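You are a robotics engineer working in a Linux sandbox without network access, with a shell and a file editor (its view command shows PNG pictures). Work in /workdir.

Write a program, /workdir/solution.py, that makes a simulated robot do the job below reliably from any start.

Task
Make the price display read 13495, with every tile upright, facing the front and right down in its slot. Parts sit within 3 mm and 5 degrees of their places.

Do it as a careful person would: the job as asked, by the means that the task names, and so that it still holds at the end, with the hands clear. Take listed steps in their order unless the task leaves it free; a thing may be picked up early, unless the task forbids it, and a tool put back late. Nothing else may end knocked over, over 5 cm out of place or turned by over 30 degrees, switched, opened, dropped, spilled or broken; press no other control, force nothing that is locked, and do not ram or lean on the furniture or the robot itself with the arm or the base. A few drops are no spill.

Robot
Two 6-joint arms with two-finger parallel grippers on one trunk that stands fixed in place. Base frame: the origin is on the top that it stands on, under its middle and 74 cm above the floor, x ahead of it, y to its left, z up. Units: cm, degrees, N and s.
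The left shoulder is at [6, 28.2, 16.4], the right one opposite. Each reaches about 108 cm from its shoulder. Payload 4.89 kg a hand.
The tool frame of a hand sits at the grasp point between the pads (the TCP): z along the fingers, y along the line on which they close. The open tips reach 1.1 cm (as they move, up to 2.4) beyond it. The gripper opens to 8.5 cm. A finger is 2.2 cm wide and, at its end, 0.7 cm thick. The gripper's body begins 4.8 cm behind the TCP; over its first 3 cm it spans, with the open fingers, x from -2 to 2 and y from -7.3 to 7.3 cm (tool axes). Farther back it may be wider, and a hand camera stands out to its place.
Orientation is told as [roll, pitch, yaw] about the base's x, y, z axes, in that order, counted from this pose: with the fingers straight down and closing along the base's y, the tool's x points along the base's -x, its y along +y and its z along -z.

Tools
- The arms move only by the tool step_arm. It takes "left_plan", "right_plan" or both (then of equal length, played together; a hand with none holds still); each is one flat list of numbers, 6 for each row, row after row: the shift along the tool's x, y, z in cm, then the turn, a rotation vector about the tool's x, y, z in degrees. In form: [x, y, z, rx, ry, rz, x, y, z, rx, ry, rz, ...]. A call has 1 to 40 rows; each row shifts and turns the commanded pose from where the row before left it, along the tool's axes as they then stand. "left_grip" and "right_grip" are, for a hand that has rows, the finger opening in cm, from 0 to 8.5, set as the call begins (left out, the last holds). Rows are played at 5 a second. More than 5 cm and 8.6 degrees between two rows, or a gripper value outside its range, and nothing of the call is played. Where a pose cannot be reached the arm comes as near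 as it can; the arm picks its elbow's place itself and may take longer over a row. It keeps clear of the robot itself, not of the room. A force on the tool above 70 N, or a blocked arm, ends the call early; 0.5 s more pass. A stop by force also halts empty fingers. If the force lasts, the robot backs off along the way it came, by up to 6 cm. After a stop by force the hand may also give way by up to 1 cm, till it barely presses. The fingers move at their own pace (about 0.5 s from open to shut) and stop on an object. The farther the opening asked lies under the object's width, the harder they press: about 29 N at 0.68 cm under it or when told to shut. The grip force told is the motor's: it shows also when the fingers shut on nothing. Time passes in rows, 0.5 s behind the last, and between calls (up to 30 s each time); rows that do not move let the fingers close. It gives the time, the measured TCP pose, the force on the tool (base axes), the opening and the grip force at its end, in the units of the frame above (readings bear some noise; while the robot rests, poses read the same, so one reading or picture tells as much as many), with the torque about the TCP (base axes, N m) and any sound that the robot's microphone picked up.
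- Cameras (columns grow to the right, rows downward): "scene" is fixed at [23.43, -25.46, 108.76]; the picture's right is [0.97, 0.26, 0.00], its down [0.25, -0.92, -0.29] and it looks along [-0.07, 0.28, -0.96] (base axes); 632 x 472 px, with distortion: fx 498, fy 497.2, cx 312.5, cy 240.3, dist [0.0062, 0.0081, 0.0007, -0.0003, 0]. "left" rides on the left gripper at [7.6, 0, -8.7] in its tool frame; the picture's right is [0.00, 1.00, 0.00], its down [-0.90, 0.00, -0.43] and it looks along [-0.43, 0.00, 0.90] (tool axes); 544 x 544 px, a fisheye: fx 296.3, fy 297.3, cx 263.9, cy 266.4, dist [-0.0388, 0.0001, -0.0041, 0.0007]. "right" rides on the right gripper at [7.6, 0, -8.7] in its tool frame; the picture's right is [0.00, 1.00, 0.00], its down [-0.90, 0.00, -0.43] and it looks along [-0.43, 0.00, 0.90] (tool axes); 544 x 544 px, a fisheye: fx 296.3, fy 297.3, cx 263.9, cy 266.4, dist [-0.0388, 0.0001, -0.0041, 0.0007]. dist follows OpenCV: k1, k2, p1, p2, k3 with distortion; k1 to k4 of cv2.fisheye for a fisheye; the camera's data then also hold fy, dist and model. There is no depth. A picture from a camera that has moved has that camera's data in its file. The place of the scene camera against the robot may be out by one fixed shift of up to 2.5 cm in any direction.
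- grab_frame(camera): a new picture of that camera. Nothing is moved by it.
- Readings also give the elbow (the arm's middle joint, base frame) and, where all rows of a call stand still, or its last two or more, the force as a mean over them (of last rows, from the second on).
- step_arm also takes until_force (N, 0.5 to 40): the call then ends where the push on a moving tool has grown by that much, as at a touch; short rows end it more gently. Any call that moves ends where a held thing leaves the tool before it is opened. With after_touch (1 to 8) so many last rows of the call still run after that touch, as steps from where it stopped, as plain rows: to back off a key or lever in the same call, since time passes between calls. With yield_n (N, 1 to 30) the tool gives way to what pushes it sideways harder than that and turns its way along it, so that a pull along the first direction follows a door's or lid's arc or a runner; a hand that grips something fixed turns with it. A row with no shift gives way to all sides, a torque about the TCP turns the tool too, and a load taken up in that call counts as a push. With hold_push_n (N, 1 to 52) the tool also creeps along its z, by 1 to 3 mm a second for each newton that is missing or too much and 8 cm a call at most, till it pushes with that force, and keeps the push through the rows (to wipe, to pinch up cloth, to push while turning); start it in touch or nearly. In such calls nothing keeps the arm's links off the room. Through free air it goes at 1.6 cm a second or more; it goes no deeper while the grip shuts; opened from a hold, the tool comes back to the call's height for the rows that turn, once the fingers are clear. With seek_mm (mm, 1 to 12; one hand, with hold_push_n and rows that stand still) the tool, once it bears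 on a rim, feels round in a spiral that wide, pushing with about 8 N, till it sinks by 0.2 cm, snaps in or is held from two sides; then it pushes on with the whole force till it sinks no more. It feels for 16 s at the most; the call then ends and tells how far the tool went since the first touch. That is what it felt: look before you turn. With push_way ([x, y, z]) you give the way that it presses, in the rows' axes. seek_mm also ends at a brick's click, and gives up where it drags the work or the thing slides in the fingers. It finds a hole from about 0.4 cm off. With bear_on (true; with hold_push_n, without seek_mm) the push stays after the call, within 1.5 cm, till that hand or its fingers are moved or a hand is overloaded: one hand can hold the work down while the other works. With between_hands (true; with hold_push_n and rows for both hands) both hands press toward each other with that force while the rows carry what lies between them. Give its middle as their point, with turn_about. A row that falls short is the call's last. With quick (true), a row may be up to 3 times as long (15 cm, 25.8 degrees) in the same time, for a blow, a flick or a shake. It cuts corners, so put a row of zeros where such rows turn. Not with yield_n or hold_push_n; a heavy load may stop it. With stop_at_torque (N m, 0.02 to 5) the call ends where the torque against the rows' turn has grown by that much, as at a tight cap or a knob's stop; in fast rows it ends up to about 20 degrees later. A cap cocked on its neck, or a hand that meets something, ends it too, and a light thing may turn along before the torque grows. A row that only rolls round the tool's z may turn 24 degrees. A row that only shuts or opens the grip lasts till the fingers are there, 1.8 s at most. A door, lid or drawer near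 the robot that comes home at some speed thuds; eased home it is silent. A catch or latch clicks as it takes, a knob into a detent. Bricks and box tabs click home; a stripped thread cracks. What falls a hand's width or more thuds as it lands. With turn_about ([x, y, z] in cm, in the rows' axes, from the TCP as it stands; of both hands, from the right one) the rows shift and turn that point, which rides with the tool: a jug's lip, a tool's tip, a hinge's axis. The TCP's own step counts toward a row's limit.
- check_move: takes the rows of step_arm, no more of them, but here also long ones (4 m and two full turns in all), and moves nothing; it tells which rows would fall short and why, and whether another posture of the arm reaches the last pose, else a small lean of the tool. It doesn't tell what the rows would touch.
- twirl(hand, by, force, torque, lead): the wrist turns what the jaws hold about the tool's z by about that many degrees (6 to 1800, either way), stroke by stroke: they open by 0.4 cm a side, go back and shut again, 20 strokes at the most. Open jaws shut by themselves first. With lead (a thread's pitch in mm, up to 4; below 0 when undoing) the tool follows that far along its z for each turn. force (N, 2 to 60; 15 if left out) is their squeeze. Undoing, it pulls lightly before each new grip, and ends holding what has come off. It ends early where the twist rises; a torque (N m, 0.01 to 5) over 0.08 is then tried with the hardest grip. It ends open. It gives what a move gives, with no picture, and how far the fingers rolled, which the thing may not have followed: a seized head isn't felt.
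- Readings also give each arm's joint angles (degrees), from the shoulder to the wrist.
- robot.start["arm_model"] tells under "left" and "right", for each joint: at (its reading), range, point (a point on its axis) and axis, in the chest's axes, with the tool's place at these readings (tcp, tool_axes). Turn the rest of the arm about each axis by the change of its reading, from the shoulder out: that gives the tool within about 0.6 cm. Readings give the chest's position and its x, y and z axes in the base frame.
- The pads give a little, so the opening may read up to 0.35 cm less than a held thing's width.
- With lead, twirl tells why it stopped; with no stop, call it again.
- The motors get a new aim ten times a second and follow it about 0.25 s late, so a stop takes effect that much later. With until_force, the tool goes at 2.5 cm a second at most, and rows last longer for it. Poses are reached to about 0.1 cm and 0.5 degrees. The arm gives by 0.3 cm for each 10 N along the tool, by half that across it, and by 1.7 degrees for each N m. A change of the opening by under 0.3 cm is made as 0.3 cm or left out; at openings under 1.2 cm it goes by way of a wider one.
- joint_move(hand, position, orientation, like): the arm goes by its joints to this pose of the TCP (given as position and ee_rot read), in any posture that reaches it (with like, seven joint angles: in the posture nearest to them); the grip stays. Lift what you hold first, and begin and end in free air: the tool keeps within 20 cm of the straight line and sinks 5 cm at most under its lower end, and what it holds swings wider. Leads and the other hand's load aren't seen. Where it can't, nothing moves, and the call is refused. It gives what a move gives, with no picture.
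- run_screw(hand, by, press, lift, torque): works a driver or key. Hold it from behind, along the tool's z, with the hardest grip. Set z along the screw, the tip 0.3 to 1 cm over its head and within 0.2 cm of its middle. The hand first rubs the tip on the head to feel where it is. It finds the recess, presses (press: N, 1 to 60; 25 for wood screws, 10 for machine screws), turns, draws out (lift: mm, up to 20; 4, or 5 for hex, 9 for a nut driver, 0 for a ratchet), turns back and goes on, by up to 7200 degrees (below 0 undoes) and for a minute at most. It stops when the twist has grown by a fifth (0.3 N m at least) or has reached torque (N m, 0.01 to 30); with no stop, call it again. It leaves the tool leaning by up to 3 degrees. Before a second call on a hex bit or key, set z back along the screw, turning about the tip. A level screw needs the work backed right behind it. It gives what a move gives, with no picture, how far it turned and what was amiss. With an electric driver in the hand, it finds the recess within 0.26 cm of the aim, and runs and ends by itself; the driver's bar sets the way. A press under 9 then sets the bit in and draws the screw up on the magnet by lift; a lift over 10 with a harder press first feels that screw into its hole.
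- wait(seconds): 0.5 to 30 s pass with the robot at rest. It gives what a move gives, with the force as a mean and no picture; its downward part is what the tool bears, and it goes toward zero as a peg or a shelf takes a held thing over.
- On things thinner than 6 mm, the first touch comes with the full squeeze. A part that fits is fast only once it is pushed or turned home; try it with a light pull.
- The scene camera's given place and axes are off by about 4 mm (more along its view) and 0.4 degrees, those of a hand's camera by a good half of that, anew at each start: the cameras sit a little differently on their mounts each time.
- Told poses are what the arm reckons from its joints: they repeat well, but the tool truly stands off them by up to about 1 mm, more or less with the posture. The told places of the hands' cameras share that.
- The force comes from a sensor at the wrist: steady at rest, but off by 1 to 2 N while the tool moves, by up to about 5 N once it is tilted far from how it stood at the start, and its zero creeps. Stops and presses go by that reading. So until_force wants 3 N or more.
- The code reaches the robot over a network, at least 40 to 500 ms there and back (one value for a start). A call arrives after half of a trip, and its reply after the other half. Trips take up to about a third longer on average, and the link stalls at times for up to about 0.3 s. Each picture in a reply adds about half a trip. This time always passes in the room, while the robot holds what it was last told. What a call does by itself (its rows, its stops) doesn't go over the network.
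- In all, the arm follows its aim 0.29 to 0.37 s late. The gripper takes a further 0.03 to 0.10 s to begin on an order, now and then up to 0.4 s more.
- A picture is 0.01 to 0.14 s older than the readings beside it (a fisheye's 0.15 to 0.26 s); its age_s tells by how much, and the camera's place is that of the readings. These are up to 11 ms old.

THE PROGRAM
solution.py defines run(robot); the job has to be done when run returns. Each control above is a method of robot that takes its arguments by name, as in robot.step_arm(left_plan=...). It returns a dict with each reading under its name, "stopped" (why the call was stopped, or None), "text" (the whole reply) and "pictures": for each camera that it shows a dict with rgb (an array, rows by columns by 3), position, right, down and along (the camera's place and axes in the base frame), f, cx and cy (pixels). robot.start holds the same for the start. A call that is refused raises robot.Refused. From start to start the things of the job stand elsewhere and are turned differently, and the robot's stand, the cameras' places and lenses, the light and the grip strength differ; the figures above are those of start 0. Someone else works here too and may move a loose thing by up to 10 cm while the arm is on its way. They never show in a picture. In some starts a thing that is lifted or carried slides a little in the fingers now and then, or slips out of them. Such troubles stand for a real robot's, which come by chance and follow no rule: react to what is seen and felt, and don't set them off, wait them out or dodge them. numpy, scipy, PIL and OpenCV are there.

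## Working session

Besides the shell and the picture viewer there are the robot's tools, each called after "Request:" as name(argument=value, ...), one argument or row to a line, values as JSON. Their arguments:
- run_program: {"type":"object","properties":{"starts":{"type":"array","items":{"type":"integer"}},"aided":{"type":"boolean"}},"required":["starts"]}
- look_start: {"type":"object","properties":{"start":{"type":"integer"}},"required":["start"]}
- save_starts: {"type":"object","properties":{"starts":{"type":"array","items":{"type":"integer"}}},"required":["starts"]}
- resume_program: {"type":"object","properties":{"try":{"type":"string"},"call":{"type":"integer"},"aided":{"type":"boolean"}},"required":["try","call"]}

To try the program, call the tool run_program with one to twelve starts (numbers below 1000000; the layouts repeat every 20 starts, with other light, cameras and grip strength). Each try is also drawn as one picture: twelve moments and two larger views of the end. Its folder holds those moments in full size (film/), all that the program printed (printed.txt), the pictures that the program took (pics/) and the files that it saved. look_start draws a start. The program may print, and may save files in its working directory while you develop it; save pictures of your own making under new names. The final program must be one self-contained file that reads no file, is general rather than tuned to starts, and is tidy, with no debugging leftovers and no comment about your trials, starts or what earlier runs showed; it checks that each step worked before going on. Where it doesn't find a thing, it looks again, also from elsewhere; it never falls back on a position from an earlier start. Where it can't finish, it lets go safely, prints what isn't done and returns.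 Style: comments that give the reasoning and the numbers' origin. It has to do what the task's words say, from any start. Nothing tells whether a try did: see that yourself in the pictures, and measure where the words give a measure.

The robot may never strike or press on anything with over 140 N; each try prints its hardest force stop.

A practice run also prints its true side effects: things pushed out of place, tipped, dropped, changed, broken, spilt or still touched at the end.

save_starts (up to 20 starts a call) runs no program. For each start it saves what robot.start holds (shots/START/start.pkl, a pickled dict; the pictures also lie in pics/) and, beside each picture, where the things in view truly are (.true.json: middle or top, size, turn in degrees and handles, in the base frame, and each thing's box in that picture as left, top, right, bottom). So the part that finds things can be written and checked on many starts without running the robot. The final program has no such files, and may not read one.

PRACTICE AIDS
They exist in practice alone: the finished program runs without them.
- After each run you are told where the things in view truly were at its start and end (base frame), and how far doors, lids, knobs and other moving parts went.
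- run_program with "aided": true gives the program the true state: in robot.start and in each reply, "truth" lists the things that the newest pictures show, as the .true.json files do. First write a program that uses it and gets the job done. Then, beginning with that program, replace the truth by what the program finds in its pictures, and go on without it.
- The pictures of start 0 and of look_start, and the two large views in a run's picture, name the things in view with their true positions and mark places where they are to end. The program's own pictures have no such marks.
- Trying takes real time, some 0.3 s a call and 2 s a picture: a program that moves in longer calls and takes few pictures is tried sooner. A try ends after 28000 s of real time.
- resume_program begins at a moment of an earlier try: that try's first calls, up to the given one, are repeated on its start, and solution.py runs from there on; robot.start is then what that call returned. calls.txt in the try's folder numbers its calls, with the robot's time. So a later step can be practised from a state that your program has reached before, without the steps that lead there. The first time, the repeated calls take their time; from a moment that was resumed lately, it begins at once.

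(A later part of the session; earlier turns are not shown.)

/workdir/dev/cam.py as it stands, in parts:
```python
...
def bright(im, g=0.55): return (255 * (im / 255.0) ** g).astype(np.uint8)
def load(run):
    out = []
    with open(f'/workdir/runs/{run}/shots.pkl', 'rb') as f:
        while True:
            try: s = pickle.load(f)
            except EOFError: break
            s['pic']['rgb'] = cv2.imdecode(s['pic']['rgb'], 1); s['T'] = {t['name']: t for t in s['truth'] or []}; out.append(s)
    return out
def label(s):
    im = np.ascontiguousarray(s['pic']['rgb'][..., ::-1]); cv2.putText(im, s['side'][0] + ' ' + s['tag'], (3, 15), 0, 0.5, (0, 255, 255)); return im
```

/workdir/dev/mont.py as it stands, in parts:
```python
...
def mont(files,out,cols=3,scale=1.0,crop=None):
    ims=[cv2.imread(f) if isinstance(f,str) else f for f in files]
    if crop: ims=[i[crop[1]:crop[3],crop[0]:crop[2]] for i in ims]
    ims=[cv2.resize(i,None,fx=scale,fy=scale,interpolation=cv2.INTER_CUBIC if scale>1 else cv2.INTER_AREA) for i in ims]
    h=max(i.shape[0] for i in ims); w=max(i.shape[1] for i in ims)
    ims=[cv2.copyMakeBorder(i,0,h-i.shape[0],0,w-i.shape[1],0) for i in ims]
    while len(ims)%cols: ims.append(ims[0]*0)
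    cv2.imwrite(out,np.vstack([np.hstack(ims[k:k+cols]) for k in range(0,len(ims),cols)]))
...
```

```bash
cd /workdir && cat > /tmp/v1.py <<'E'
import sys; sys.path.insert(0,'dev')
from cam import *; from mont import mont
S=load('007_start3')
print([(s['side'][0],s['tag']) for s in S])
sel=[s for s in S if s['tag'] in('survey','cal1','cal2','cal3')]
mont([label(s) for s in sel],'pics/m.png',4,0.8)
sel=[s for s in S if s['tag'] in('inspect1','over1','lift1','front1','hover1','seat1','final','front3')]
mont([label(s) for s in sel],'pics/m2.png',4,0.8)
print(S[0]['truth'])
print({k:v for k,v in S[0]['pic'].items() if k!='rgb'})
E
python /tmp/v1.py; cat dev/plan_test.py
```

```text
[('l', 'survey'), ('l', 'cal1'), ('l', 'cal2'), ('l', 'cal3'), ('r', 'survey'), ('r', 'cal1'), ('r', 'cal2'), ('r', 'cal3'), ('l', 'inspect0'), ('l', 'over0'), ('l', 'lift0'), ('l', 'front0'), ('l', 'hover0'), ('l', 'seat0'), ('l', 'inspect1'), ('l', 'over1'), ('l', 'lift1'), ('l', 'front1'), ('l', 'hover1'), ('l', 'seat1'), ('r', 'inspect2'), ('r', 'over2'), ('r', 'lift2'), ('r', 'front2'), ('r', 'hover2'), ('r', 'seat2'), ('r', 'inspect3'), ('r', 'over3'), ('r', 'lift3'), ('r', 'front3'), ('r', 'hover3'), ('r', 'seat3'), ('l', 'inspect4'), ('l', 'over4'), ('l', 'lift4'), ('l', 'front4'), ('l', 'hover4'), ('l', 'seat4'), ('r', 'final')]
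[{'name': 'price display', 'centre': [18.3, 3.1, 6.2], 'size': [38.4, 10.5, 12.4], 'yaw': 103.0, 'tilt': 0, 'foot_top_z': [0.0, 12.4]}, {'name': 'digit one tile', 'centre': [33.8, 14.7, 5.8], 'size': [5.7, 0.4, 10.0], 'yaw': 90.0, 'tilt': 2, 'foot_top_z': [0.8, 10.8]}, {'name': 'digit three tile', 'centre': [34.2, 37.2, 5.8], 'size': [5.7, 0.4, 10.0], 'yaw': 90.0, 'tilt': 2, 'foot_top_z': [0.8, 10.8]}, {'name': 'digit four tile', 'centre': [34.2, -12.3, 5.8], 'size': [5.7, 0.4, 10.0], 'yaw': 90.0, 'tilt': 2, 'foot_top_z': [0.8, 10.8]}, {'name': 'digit nine tile', 'centre': [34.2, -27.3, 5.8], 'size': [5.7, 0.4, 10.0], 'yaw': 90.0, 'tilt': 2, 'foot_top_z': [0.8, 10.8]}, {'name': 'digit five tile', 'centre': [33.8, 29.7, 5.8], 'size': [5.7, 0.4, 10.0], 'yaw': 90.0, 'tilt': 2, 'foot_top_z': [0.8, 10.8]}, {'name': 'digit eight tile', 'centre': [33.8, 22.2, 5.8], 'size': [5.7, 0.4, 10.0], 'yaw': 90.0, 'tilt': 2, 'foot_top_z': [0.8, 10.8]}, {'name': 'digit seven tile', 'centre': [33.8, -4.7, 5.8], 'size': [5.7, 0.4, 10.0], 'yaw': 90.0, 'tilt': 2, 'foot_top_z': [0.8, 10.8]}]
{'position': array([62.24, 16.07, 36.64]), 'right': array([ 0.2097, -0.9778, -0.0014]), 'down': array([-0.6205, -0.1341,  0.7727]), 'along': array([-0.7557, -0.1611, -0.6348]), 'f': 296.3, 'cx': 263.9, 'cy': 266.4, 'fy': 297.3, 'dist': array([-0.0388,  0.0001, -0.0041,  0.0007]), 'model': 'fisheye', 'age_s': 0.217}
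exec(open('p_motion.py').read())
import pickle,sys
from kin import truth
def log(*a): pass
class Rb: pass
def box_gap(B, c, yaw, half):
    return np.linalg.norm(np.maximum(np.abs((B - c) @ turn(UP, yaw)) - half, 0), axis=1)
def gaps(arm, other, idle, way, c, yaw):
    k = arm.linkage; q, last, worst = k.solve(pose([47,24.5*arm.sign,56],0,0),k.at), pose([47,24.5*arm.sign,56],0,0), np.ones(6) * 99
    for g in way:
        for p in between(last, g, 8, 40):
            q = k.solve(p, q)
            if q is None: return -np.ones(6)*99
            B = k.balls(q); a, b = k.link >= 4, k.link <= 1; m=k.link<5
            worst = np.minimum(worst, [(box_gap(B[m], c + 7.5 * UP, yaw, [19.2, .8, 7.5]) - k.radius[m]).min(),(np.linalg.norm(B[a][:, None] - B[b], axis=2) - k.radius[a][:, None] - k.radius[b]).min(),
                (np.linalg.norm(B[:, None] - idle, axis=2) - k.radius[:, None] - other.linkage.radius).min(),
                (np.linalg.norm(B[:, :2] - [-3, 0], axis=1) - k.radius - 2.5).min(), (B[:,0]-k.radius).min()-(RX-65.5), 70-((B[:,1]-RY)+k.radius)[k.link>1].max()])
        last = g
    return worst
PX,PY,PZ,PL=map(float,sys.argv[1:])
need=np.array([1.0,4.0,4.5,2.5,2,0])
for st in [0,3,4,9,10,11,12,13,19]:
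    rb=Rb(); rb.start=pickle.load(open(f'/workdir/shots/{st}/start.pkl','rb')); T=truth(st)
    arms=[Arm(rb,h) for h in HANDS]
    d=T['price display']; c=np.array(d['centre'])*[1,1,0]; yaw=d['yaw']; M=turn(UP,yaw); u,n=M[:,0],-M[:,1]; X=np.array([1.,0,0])
    RX=round(T['digit one tile']['centre'][0]); RY=T['digit one tile']['centre'][1]-9.7
    if 0:
        idle=arms[0].linkage.balls(arms[0].linkage.solve(pose([60,28.3,45],0,0),arms[0].linkage.at))
        print('stop gap',gaps(arms[1],arms[0],idle,[pose([22,16,27],95,0),pose([19.16,15.8,27],95,0)],c,yaw))
    for i,nm in enumerate(['one','three','four','nine','five']):
        t=np.array(T[f'digit {nm} tile']['centre'])*[1,1,0]; sl=c+u*(-9.95+6.3*i); res=[]
        for a,o in (arms,arms[::-1]):
            idle=o.linkage.balls(o.linkage.solve(pose([PX,PY*o.sign,PZ],0,PL),o.linkage.solve(pose([50,24.5*o.sign,56],0,-30),o.linkage.at)))
            for off in (0,-180):
                for lean in (0,-15,-30):
                    s=turn(UP,90+off)[:,0]*(-2.0*np.sin(np.radians(-lean)))
                    w=[pose(t+s+8*X+20*UP,90+off,lean),pose(t+s+11*UP,90+off,lean),pose(t+s+26.5*UP,90+off,lean),pose(sl+s+3*n+26.5*UP,yaw+off,lean),pose(sl+s+26.5*UP,yaw+off,lean),pose(sl+s+15*UP,yaw+off,lean)]
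                    g=gaps(a,o,idle,w,c,yaw)-need; res.append((g.min(),a.side[0],off,lean,np.round(g,1)))
        res.sort(key=lambda r:-r[0])
        if res[0][0]<2: print(st,nm,*[f'{r[1]}{r[2]}/{r[3]}:{r[4]}' for r in res[:2]])
```

View /workdir/pics/m.png

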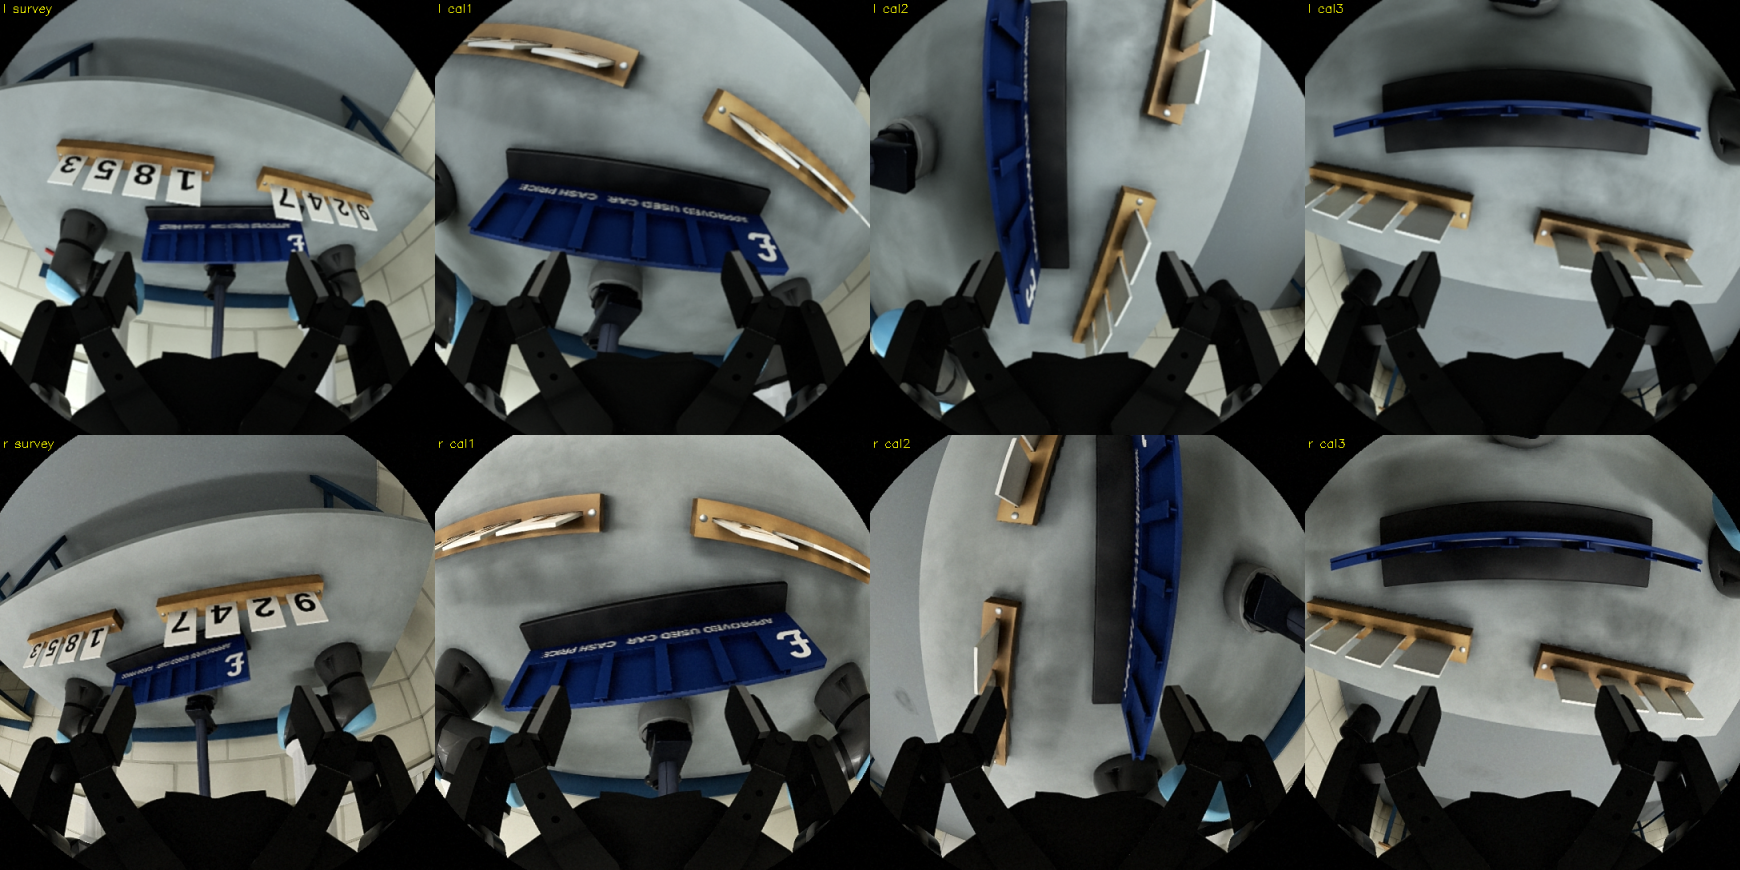

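View /workdir/pics/m2.png

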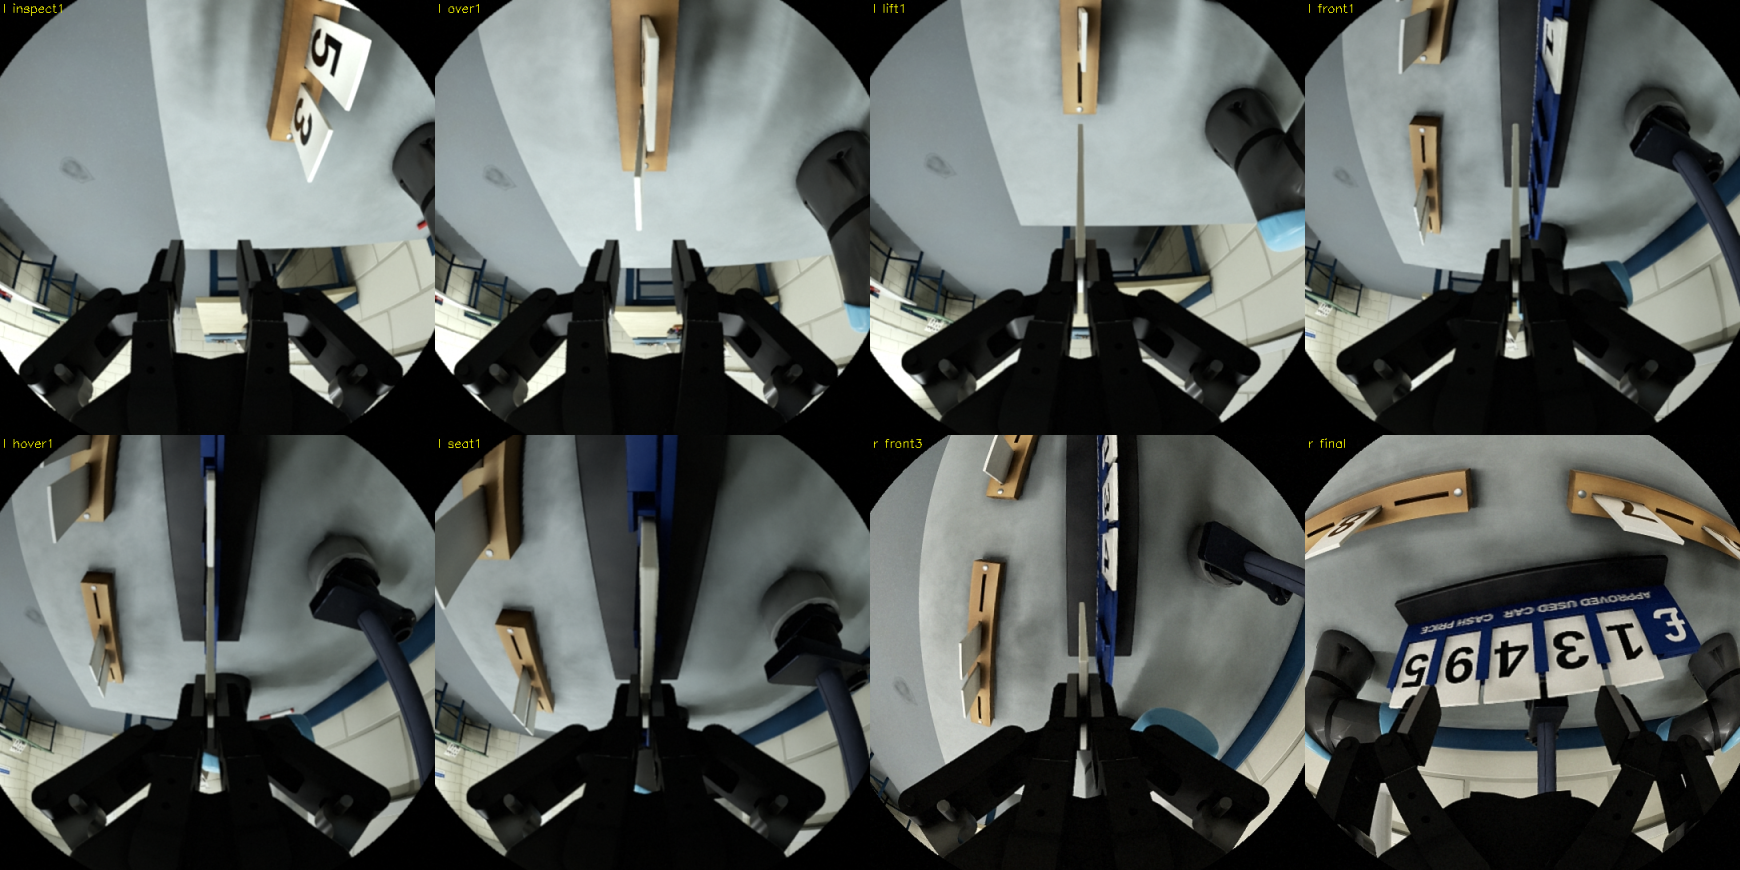

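```bash
cd /workdir && cat > /tmp/v2.py <<'E'
import sys; sys.path.insert(0,'dev')
from cam import *; from mont import mont
from scipy.spatial.transform import Rotation as R
for run in ['007_start3','007_start5','008_start12']:
  S=load(run)
  for side in ('left','right'):
    P=[];A=[]
    for s in S:
        if s['side']!=side: continue
        p=s['pic']; P.append(s['axes'].T@(p['position']-s['point'])); M=np.array([p['right'],p['down'],p['along']]).T
        A.append((s['axes'].T@M).ravel())
    P=np.array(P);A=np.array(A); print(run,side,np.median(P,0).round(3),P.std(0).round(3),np.median(A,0).round(4),A.std(0).max().round(4), p['f'],p['cx'],p['cy'],p['dist'])
S=load('007_start3')
ims=[]
for s in S:
    if s['tag']=='cal1' and s['side']=='left': ims.append(bright(s['pic']['rgb'][160:360,20:480,::-1],0.6))
    if s['tag']=='cal3' and s['side']=='left': ims.append(bright(s['pic']['rgb'][60:260,20:500,::-1],0.6))
mont(ims,'pics/m.png',1,3.0)
E
python /tmp/v2.py
```

```text
007_start3 left [ 7.623  0.087 -8.729] [0.095 0.105 0.03 ] [-6.000e-04 -9.027e-01 -4.302e-01  1.000e+00 -8.000e-04 -3.000e-04
 -1.000e-04 -4.302e-01  9.027e-01] 0.001 296.3 263.9 266.4 [-0.0388  0.0001 -0.0041  0.0007]
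007_start3 right [ 7.594  0.014 -8.797] [0.034 0.016 0.014] [-7.000e-04 -9.027e-01 -4.304e-01  1.000e+00 -1.100e-03  8.000e-04
 -1.300e-03 -4.304e-01  9.027e-01] 0.0009 296.3 263.9 266.4 [-0.0388  0.0001 -0.0041  0.0007]
007_start5 left [ 7.452  0.04  -8.709] [0.041 0.053 0.019] [ 5.000e-04 -9.024e-01 -4.307e-01  1.000e+00  2.000e-04  1.000e-03
 -7.000e-04 -4.308e-01  9.025e-01] 0.0005 296.3 263.9 266.4 [-0.0388  0.0001 -0.0041  0.0007]
007_start5 right [ 7.575 -0.009 -8.783] [0.023 0.019 0.018] [ 2.000e-04 -9.030e-01 -4.296e-01  1.000e+00  3.000e-04 -3.000e-04
  5.000e-04 -4.297e-01  9.030e-01] 0.0007 296.3 263.9 266.4 [-0.0388  0.0001 -0.0041  0.0007]
008_start12 left [ 7.703 -0.076 -8.71 ] [0.064 0.067 0.015] [-6.000e-04 -9.023e-01 -4.310e-01  1.000e+00 -8.000e-04  1.000e-04
 -5.000e-04 -4.310e-01  9.023e-01] 0.0007 296.3 263.9 266.4 [-0.0388  0.0001 -0.0041  0.0007]
008_start12 right [ 7.547  0.012 -8.801] [0.019 0.017 0.015] [-1.000e-03 -9.029e-01 -4.298e-01  1.000e+00 -7.000e-04 -6.000e-04
  2.000e-04 -4.299e-01  9.029e-01] 0.0006 296.3 263.9 266.4 [-0.0388  0.0001 -0.0041  0.0007]
```

View /workdir/pics/m.png

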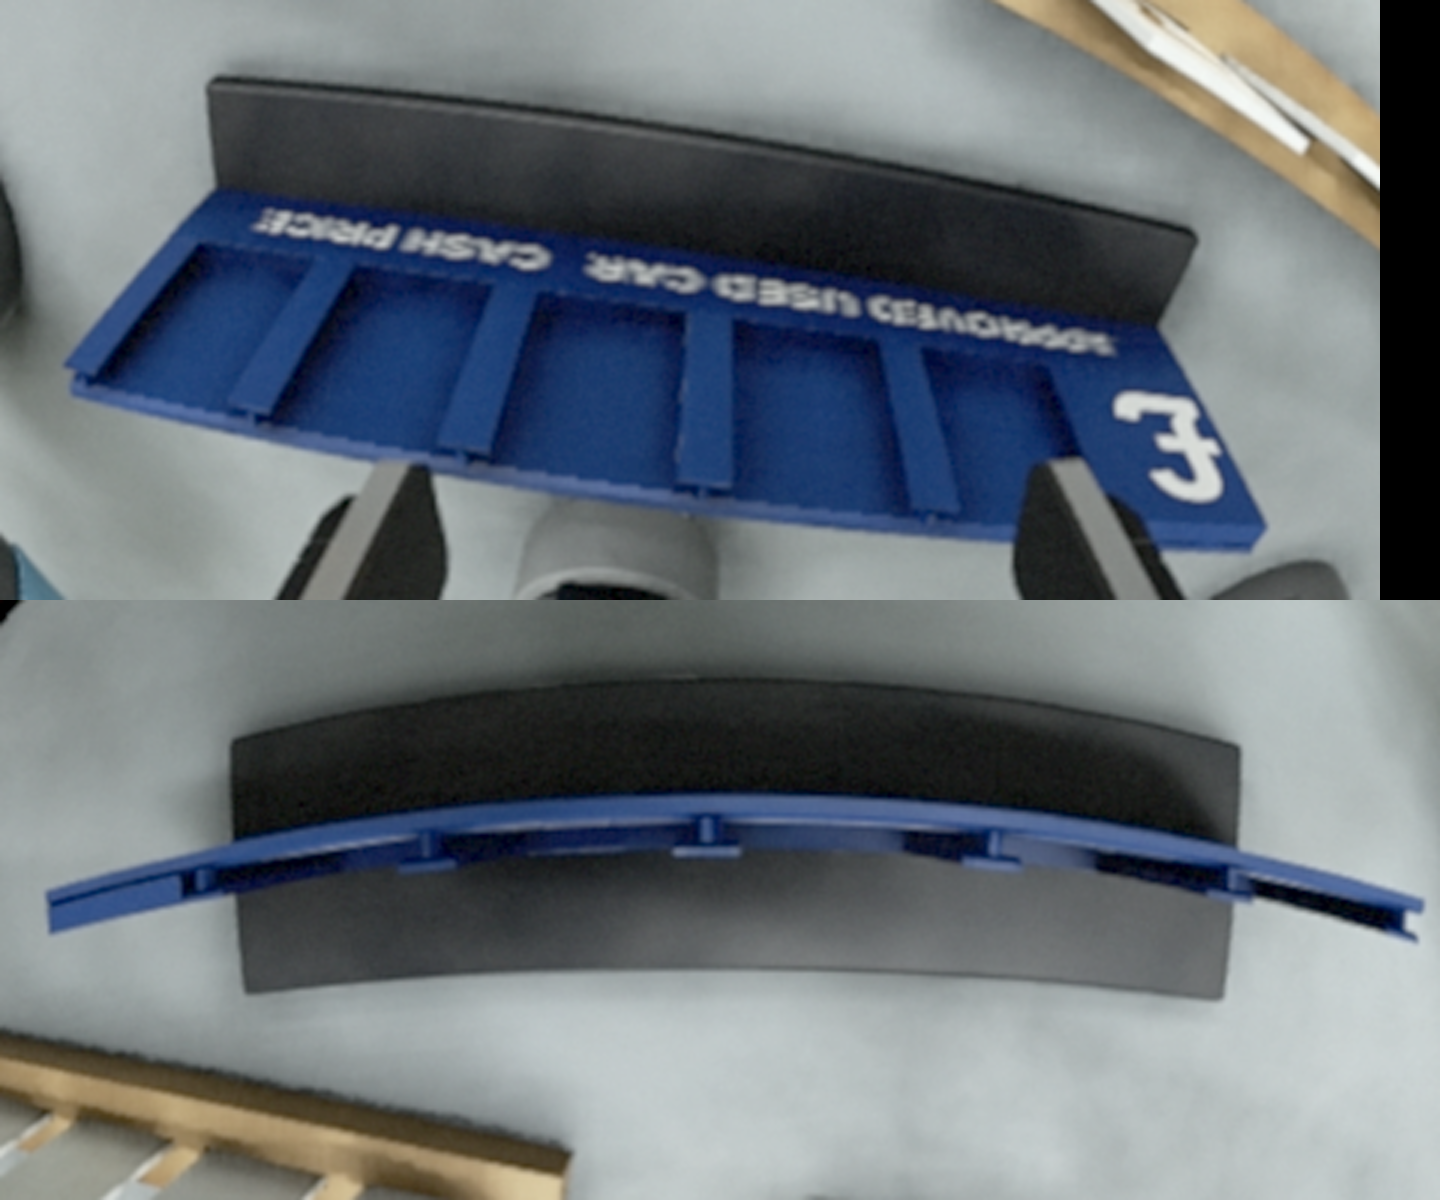

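```bash
cd /workdir && cat > /tmp/v3.py <<'E'
import sys; sys.path.insert(0,'dev')
from cam import *
from scipy.spatial.transform import Rotation as R
np.set_printoptions(suppress=True,linewidth=150)
M0=np.array([[0,1,0],[-.9027,0,-.4303],[-.4303,0,.9027]]).T
for run in ['007_start3','008_start12']:
  S=load(run)
  for side in ('left',):
    for s in S:
        if s['side']!=side: continue
        p=s['pic']; d=p['position']-s['point']-s['axes']@[7.6,0,-8.7]; M=np.array([p['right'],p['down'],p['along']]).T
        r=np.degrees(R.from_matrix(M@(s['axes']@M0).T).as_rotvec())
        print(s['tag'].ljust(9),s['pose'].round(1),'base',d.round(2),'tool',(s['axes'].T@d).round(2),'rot',r.round(2),'err',(s['point']-s['pose'][:3]).round(2),s['opening'])
E
python /tmp/v3.py
```

```text
survey    [  52.   14.   32. -168.  -25.] base [-0.11 -0.12  0.03] tool [-0.13  0.09  0.03] rot [-0.03  0.1  -0.06] err [ 0.02 -0.03 -0.06] 8.51
cal1      [  26.1    4.9   21.  -157.   -10. ] base [-0.11 -0.11  0.04] tool [-0.15  0.06 -0.01] rot [-0.05  0.08 -0.03] err [-0.02  0.06  0.02] 8.51
cal2      [ 26.    0.8  21.  -77.    0. ] base [-0.1  -0.14  0.03] tool [-0.11 -0.12 -0.03] rot [-0.06  0.06 -0.02] err [-0.   -0.03  0.03] 8.51
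cal3      [26.1  4.9 23.  13.   0. ] base [-0.08 -0.08  0.02] tool [ 0.09 -0.06 -0.02] rot [-0.03  0.03 -0.07] err [-0.01  0.05  0.05] 8.51
inspect0  [ 43.   14.7  20.  -90.    0. ] base [-0.1  -0.15 -0.01] tool [-0.15 -0.1   0.01] rot [-0.05  0.04 -0.04] err [-0.1   0.06  0.01] 2.97
over0     [ 34.   14.7  16.  -90.    0. ] base [-0.12 -0.14  0.01] tool [-0.14 -0.12 -0.01] rot [-0.05  0.03 -0.03] err [-0.01  0.03  0.05] 2.97
lift0     [ 34.   14.7  27.  -90.    0. ] base [-0.12 -0.14  0.01] tool [-0.14 -0.12 -0.01] rot [-0.02  0.08 -0.03] err [-0.01  0.09  0.  ] 0.39
front0    [ 23.7  -5.9  27.  -77.    0. ] base [-0.06 -0.13  0.02] tool [-0.12 -0.09 -0.02] rot [ 0.01  0.03 -0.  ] err [-0.07  0.01  0.07] 0.39
hover0    [ 20.6  -6.5  23.2 -77.    0. ] base [-0.06 -0.15  0.02] tool [-0.13 -0.09 -0.02] rot [-0.02  0.11  0.02] err [ 0.02 -0.01  0.01] 0.39
seat0     [ 20.7  -6.6  15.2 -77.    0. ] base [-0.09 -0.14  0.03] tool [-0.12 -0.12 -0.03] rot [-0.1   0.1  -0.02] err [ 0.02  0.01 -0.01] 0.39
inspect1  [ 43.   37.2  20.   90.  -30. ] base [-0.11 -0.09  0.05] tool [ 0.05  0.11 -0.08] rot [-0.01  0.03 -0.01] err [-0.19  0.02  0.02] 3.0
over1     [ 34.   36.2  16.   90.  -30. ] base [-0.12 -0.08  0.03] tool [ 0.05  0.12 -0.06] rot [-0.04  0.04 -0.03] err [-0.09 -0.01 -0.07] 3.0
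lift1     [ 34.   36.2  27.   90.  -30. ] base [-0.08 -0.08  0.02] tool [ 0.06  0.08 -0.05] rot [-0.02  0.07 -0.03] err [-0.06 -0.02 -0.02] 0.39
front1    [ 22.2   0.3  27.  103.  -30. ] base [-0.12 -0.11  0.06] tool [ 0.04  0.14 -0.09] rot [-0.07  0.04 -0.08] err [-0.02  0.02 -0.04] 0.39
hover1    [ 19.5  -1.4  23.4 103.  -30. ] base [-0.09 -0.07  0.04] tool [ 0.02  0.11 -0.06] rot [-0.06  0.06 -0.  ] err [-0.04 -0.02 -0.01] 0.39
seat1     [ 19.6  -1.4  15.4 103.  -30. ] base [-0.11 -0.09  0.07] tool [ 0.02  0.13 -0.09] rot [-0.01  0.07  0.02] err [ 0.04 -0.01 -0.01] 0.39
inspect4  [ 43.   29.7  20.   90.  -15. ] base [-0.08 -0.1   0.03] tool [ 0.09  0.08 -0.06] rot [-0.    0.03  0.01] err [-0.07  0.    0.08] 3.0
over4     [ 34.   29.2  16.   90.  -15. ] base [-0.1  -0.07  0.  ] tool [ 0.07  0.1  -0.02] rot [-0.01  0.05 -0.06] err [ 0.04 -0.03  0.01] 3.0
lift4     [ 34.   29.2  27.   90.  -15. ] base [-0.1  -0.1   0.01] tool [ 0.09  0.1  -0.04] rot [-0.01  0.06 -0.06] err [-0.02 -0.04  0.02] 0.39
front4    [ 18.   18.7  27.  103.  -15. ] base [-0.11 -0.04  0.05] tool [ 0.    0.12 -0.05] rot [-0.03  0.07 -0.04] err [ 0.03 -0.01  0.06] 0.39
hover4    [ 15.2  17.4  23.4 103.  -15. ] base [-0.14 -0.1   0.05] tool [ 0.06  0.16 -0.07] rot [-0.01  0.02 -0.09] err [0.05 0.06 0.04] 0.39
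seat4     [ 15.1  17.4  15.4 103.  -15. ] base [-0.11 -0.1   0.01] tool [ 0.06  0.13 -0.02] rot [ 0.01  0.09 -0.01] err [ 0.09  0.01 -0.01] 0.39
survey    [  52.   14.   32. -168.  -25.] base [-0.07  0.16  0.04] tool [-0.05 -0.17 -0.02] rot [-0.08 -0.03  0.  ] err [0.07 0.01 0.01] 8.51
cal1      [  33.9    5.    21.  -185.   -10. ] base [-0.09  0.15  0.01] tool [-0.11 -0.14  0.01] rot [ 0.   -0.06 -0.1 ] err [ 0.04 -0.1   0.04] 8.51
cal2      [  31.9    1.4   21.  -105.     0. ] base [-0.06  0.13 -0.01] tool [ 0.11 -0.09  0.01] rot [-0.08 -0.03 -0.02] err [ 0.06 -0.06  0.03] 8.51
cal3      [ 33.9   5.   23.  -15.    0. ] base [-0.01  0.16  0.02] tool [ 0.05  0.15 -0.02] rot [-0.01 -0.07 -0.13] err [-0.02  0.01  0.02] 8.51
inspect0  [ 53.   14.7  20.  -90.    0. ] base [-0.04  0.1   0.01] tool [ 0.1  -0.04 -0.01] rot [-0.02 -0.05 -0.04] err [ 0.19 -0.04  0.02] 2.97
over0     [ 44.   14.7  16.  -90.    0. ] base [-0.06  0.12  0.01] tool [ 0.12 -0.06 -0.01] rot [-0.06 -0.06 -0.03] err [ 0.08 -0.05  0.06] 2.97
lift0     [ 44.   14.7  26.  -90.    0. ] base [-0.09  0.12  0.03] tool [ 0.12 -0.09 -0.03] rot [-0.06 -0.02 -0.03] err [ 0.05 -0.03 -0.02] 0.39
front0    [  26.7   -3.3   26.  -105.     0. ] base [-0.07  0.12 -0.01] tool [ 0.09 -0.1   0.01] rot [-0.08 -0.03 -0.03] err [ 0.06 -0.04 -0.04] 0.39
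hover0    [  23.8   -2.6   22.2 -105.     0. ] base [-0.08  0.13 -0.01] tool [ 0.1  -0.11  0.01] rot [-0.1  -0.04 -0.03] err [-0.02 -0.07 -0.01] 0.39
seat0     [  23.8   -2.6   15.1 -105.     0. ] base [-0.07  0.1  -0.  ] tool [ 0.08 -0.09  0.  ] rot [-0.07 -0.08 -0.04] err [ 0.05 -0.03 -0.02] 0.39
inspect1  [ 53.   37.2  20.  -90.    0. ] base [-0.08  0.1   0.  ] tool [ 0.1  -0.08 -0.  ] rot [-0.04 -0.01 -0.03] err [ 0.05  0.   -0.01] 3.0
over1     [ 44.   37.2  16.  -90.    0. ] base [-0.01  0.15  0.02] tool [ 0.15 -0.01 -0.02] rot [-0.05  0.   -0.11] err [-0.02 -0.06 -0.02] 3.0
lift1     [ 44.   37.2  26.  -90.    0. ] base [-0.07  0.11  0.02] tool [ 0.11 -0.07 -0.02] rot [-0.05  0.01 -0.01] err [ 0.   -0.01  0.01] 0.39
front1    [  28.3    2.7   26.  -105.     0. ] base [-0.04  0.12 -0.01] tool [ 0.11 -0.07  0.01] rot [-0.02  0.02 -0.04] err [ 0.07 -0.12 -0.01] 0.39
hover1    [  25.5    3.5   22.2 -105.     0. ] base [-0.04  0.12  0.01] tool [ 0.11 -0.07 -0.01] rot [-0.03 -0.   -0.04] err [ 0.05 -0.01  0.04] 0.39
seat1     [  25.3    3.5   15.1 -105.     0. ] base [-0.05  0.1   0.03] tool [ 0.08 -0.07 -0.03] rot [-0.03 -0.03 -0.08] err [ 0.07 -0.03  0.04] 0.39
```

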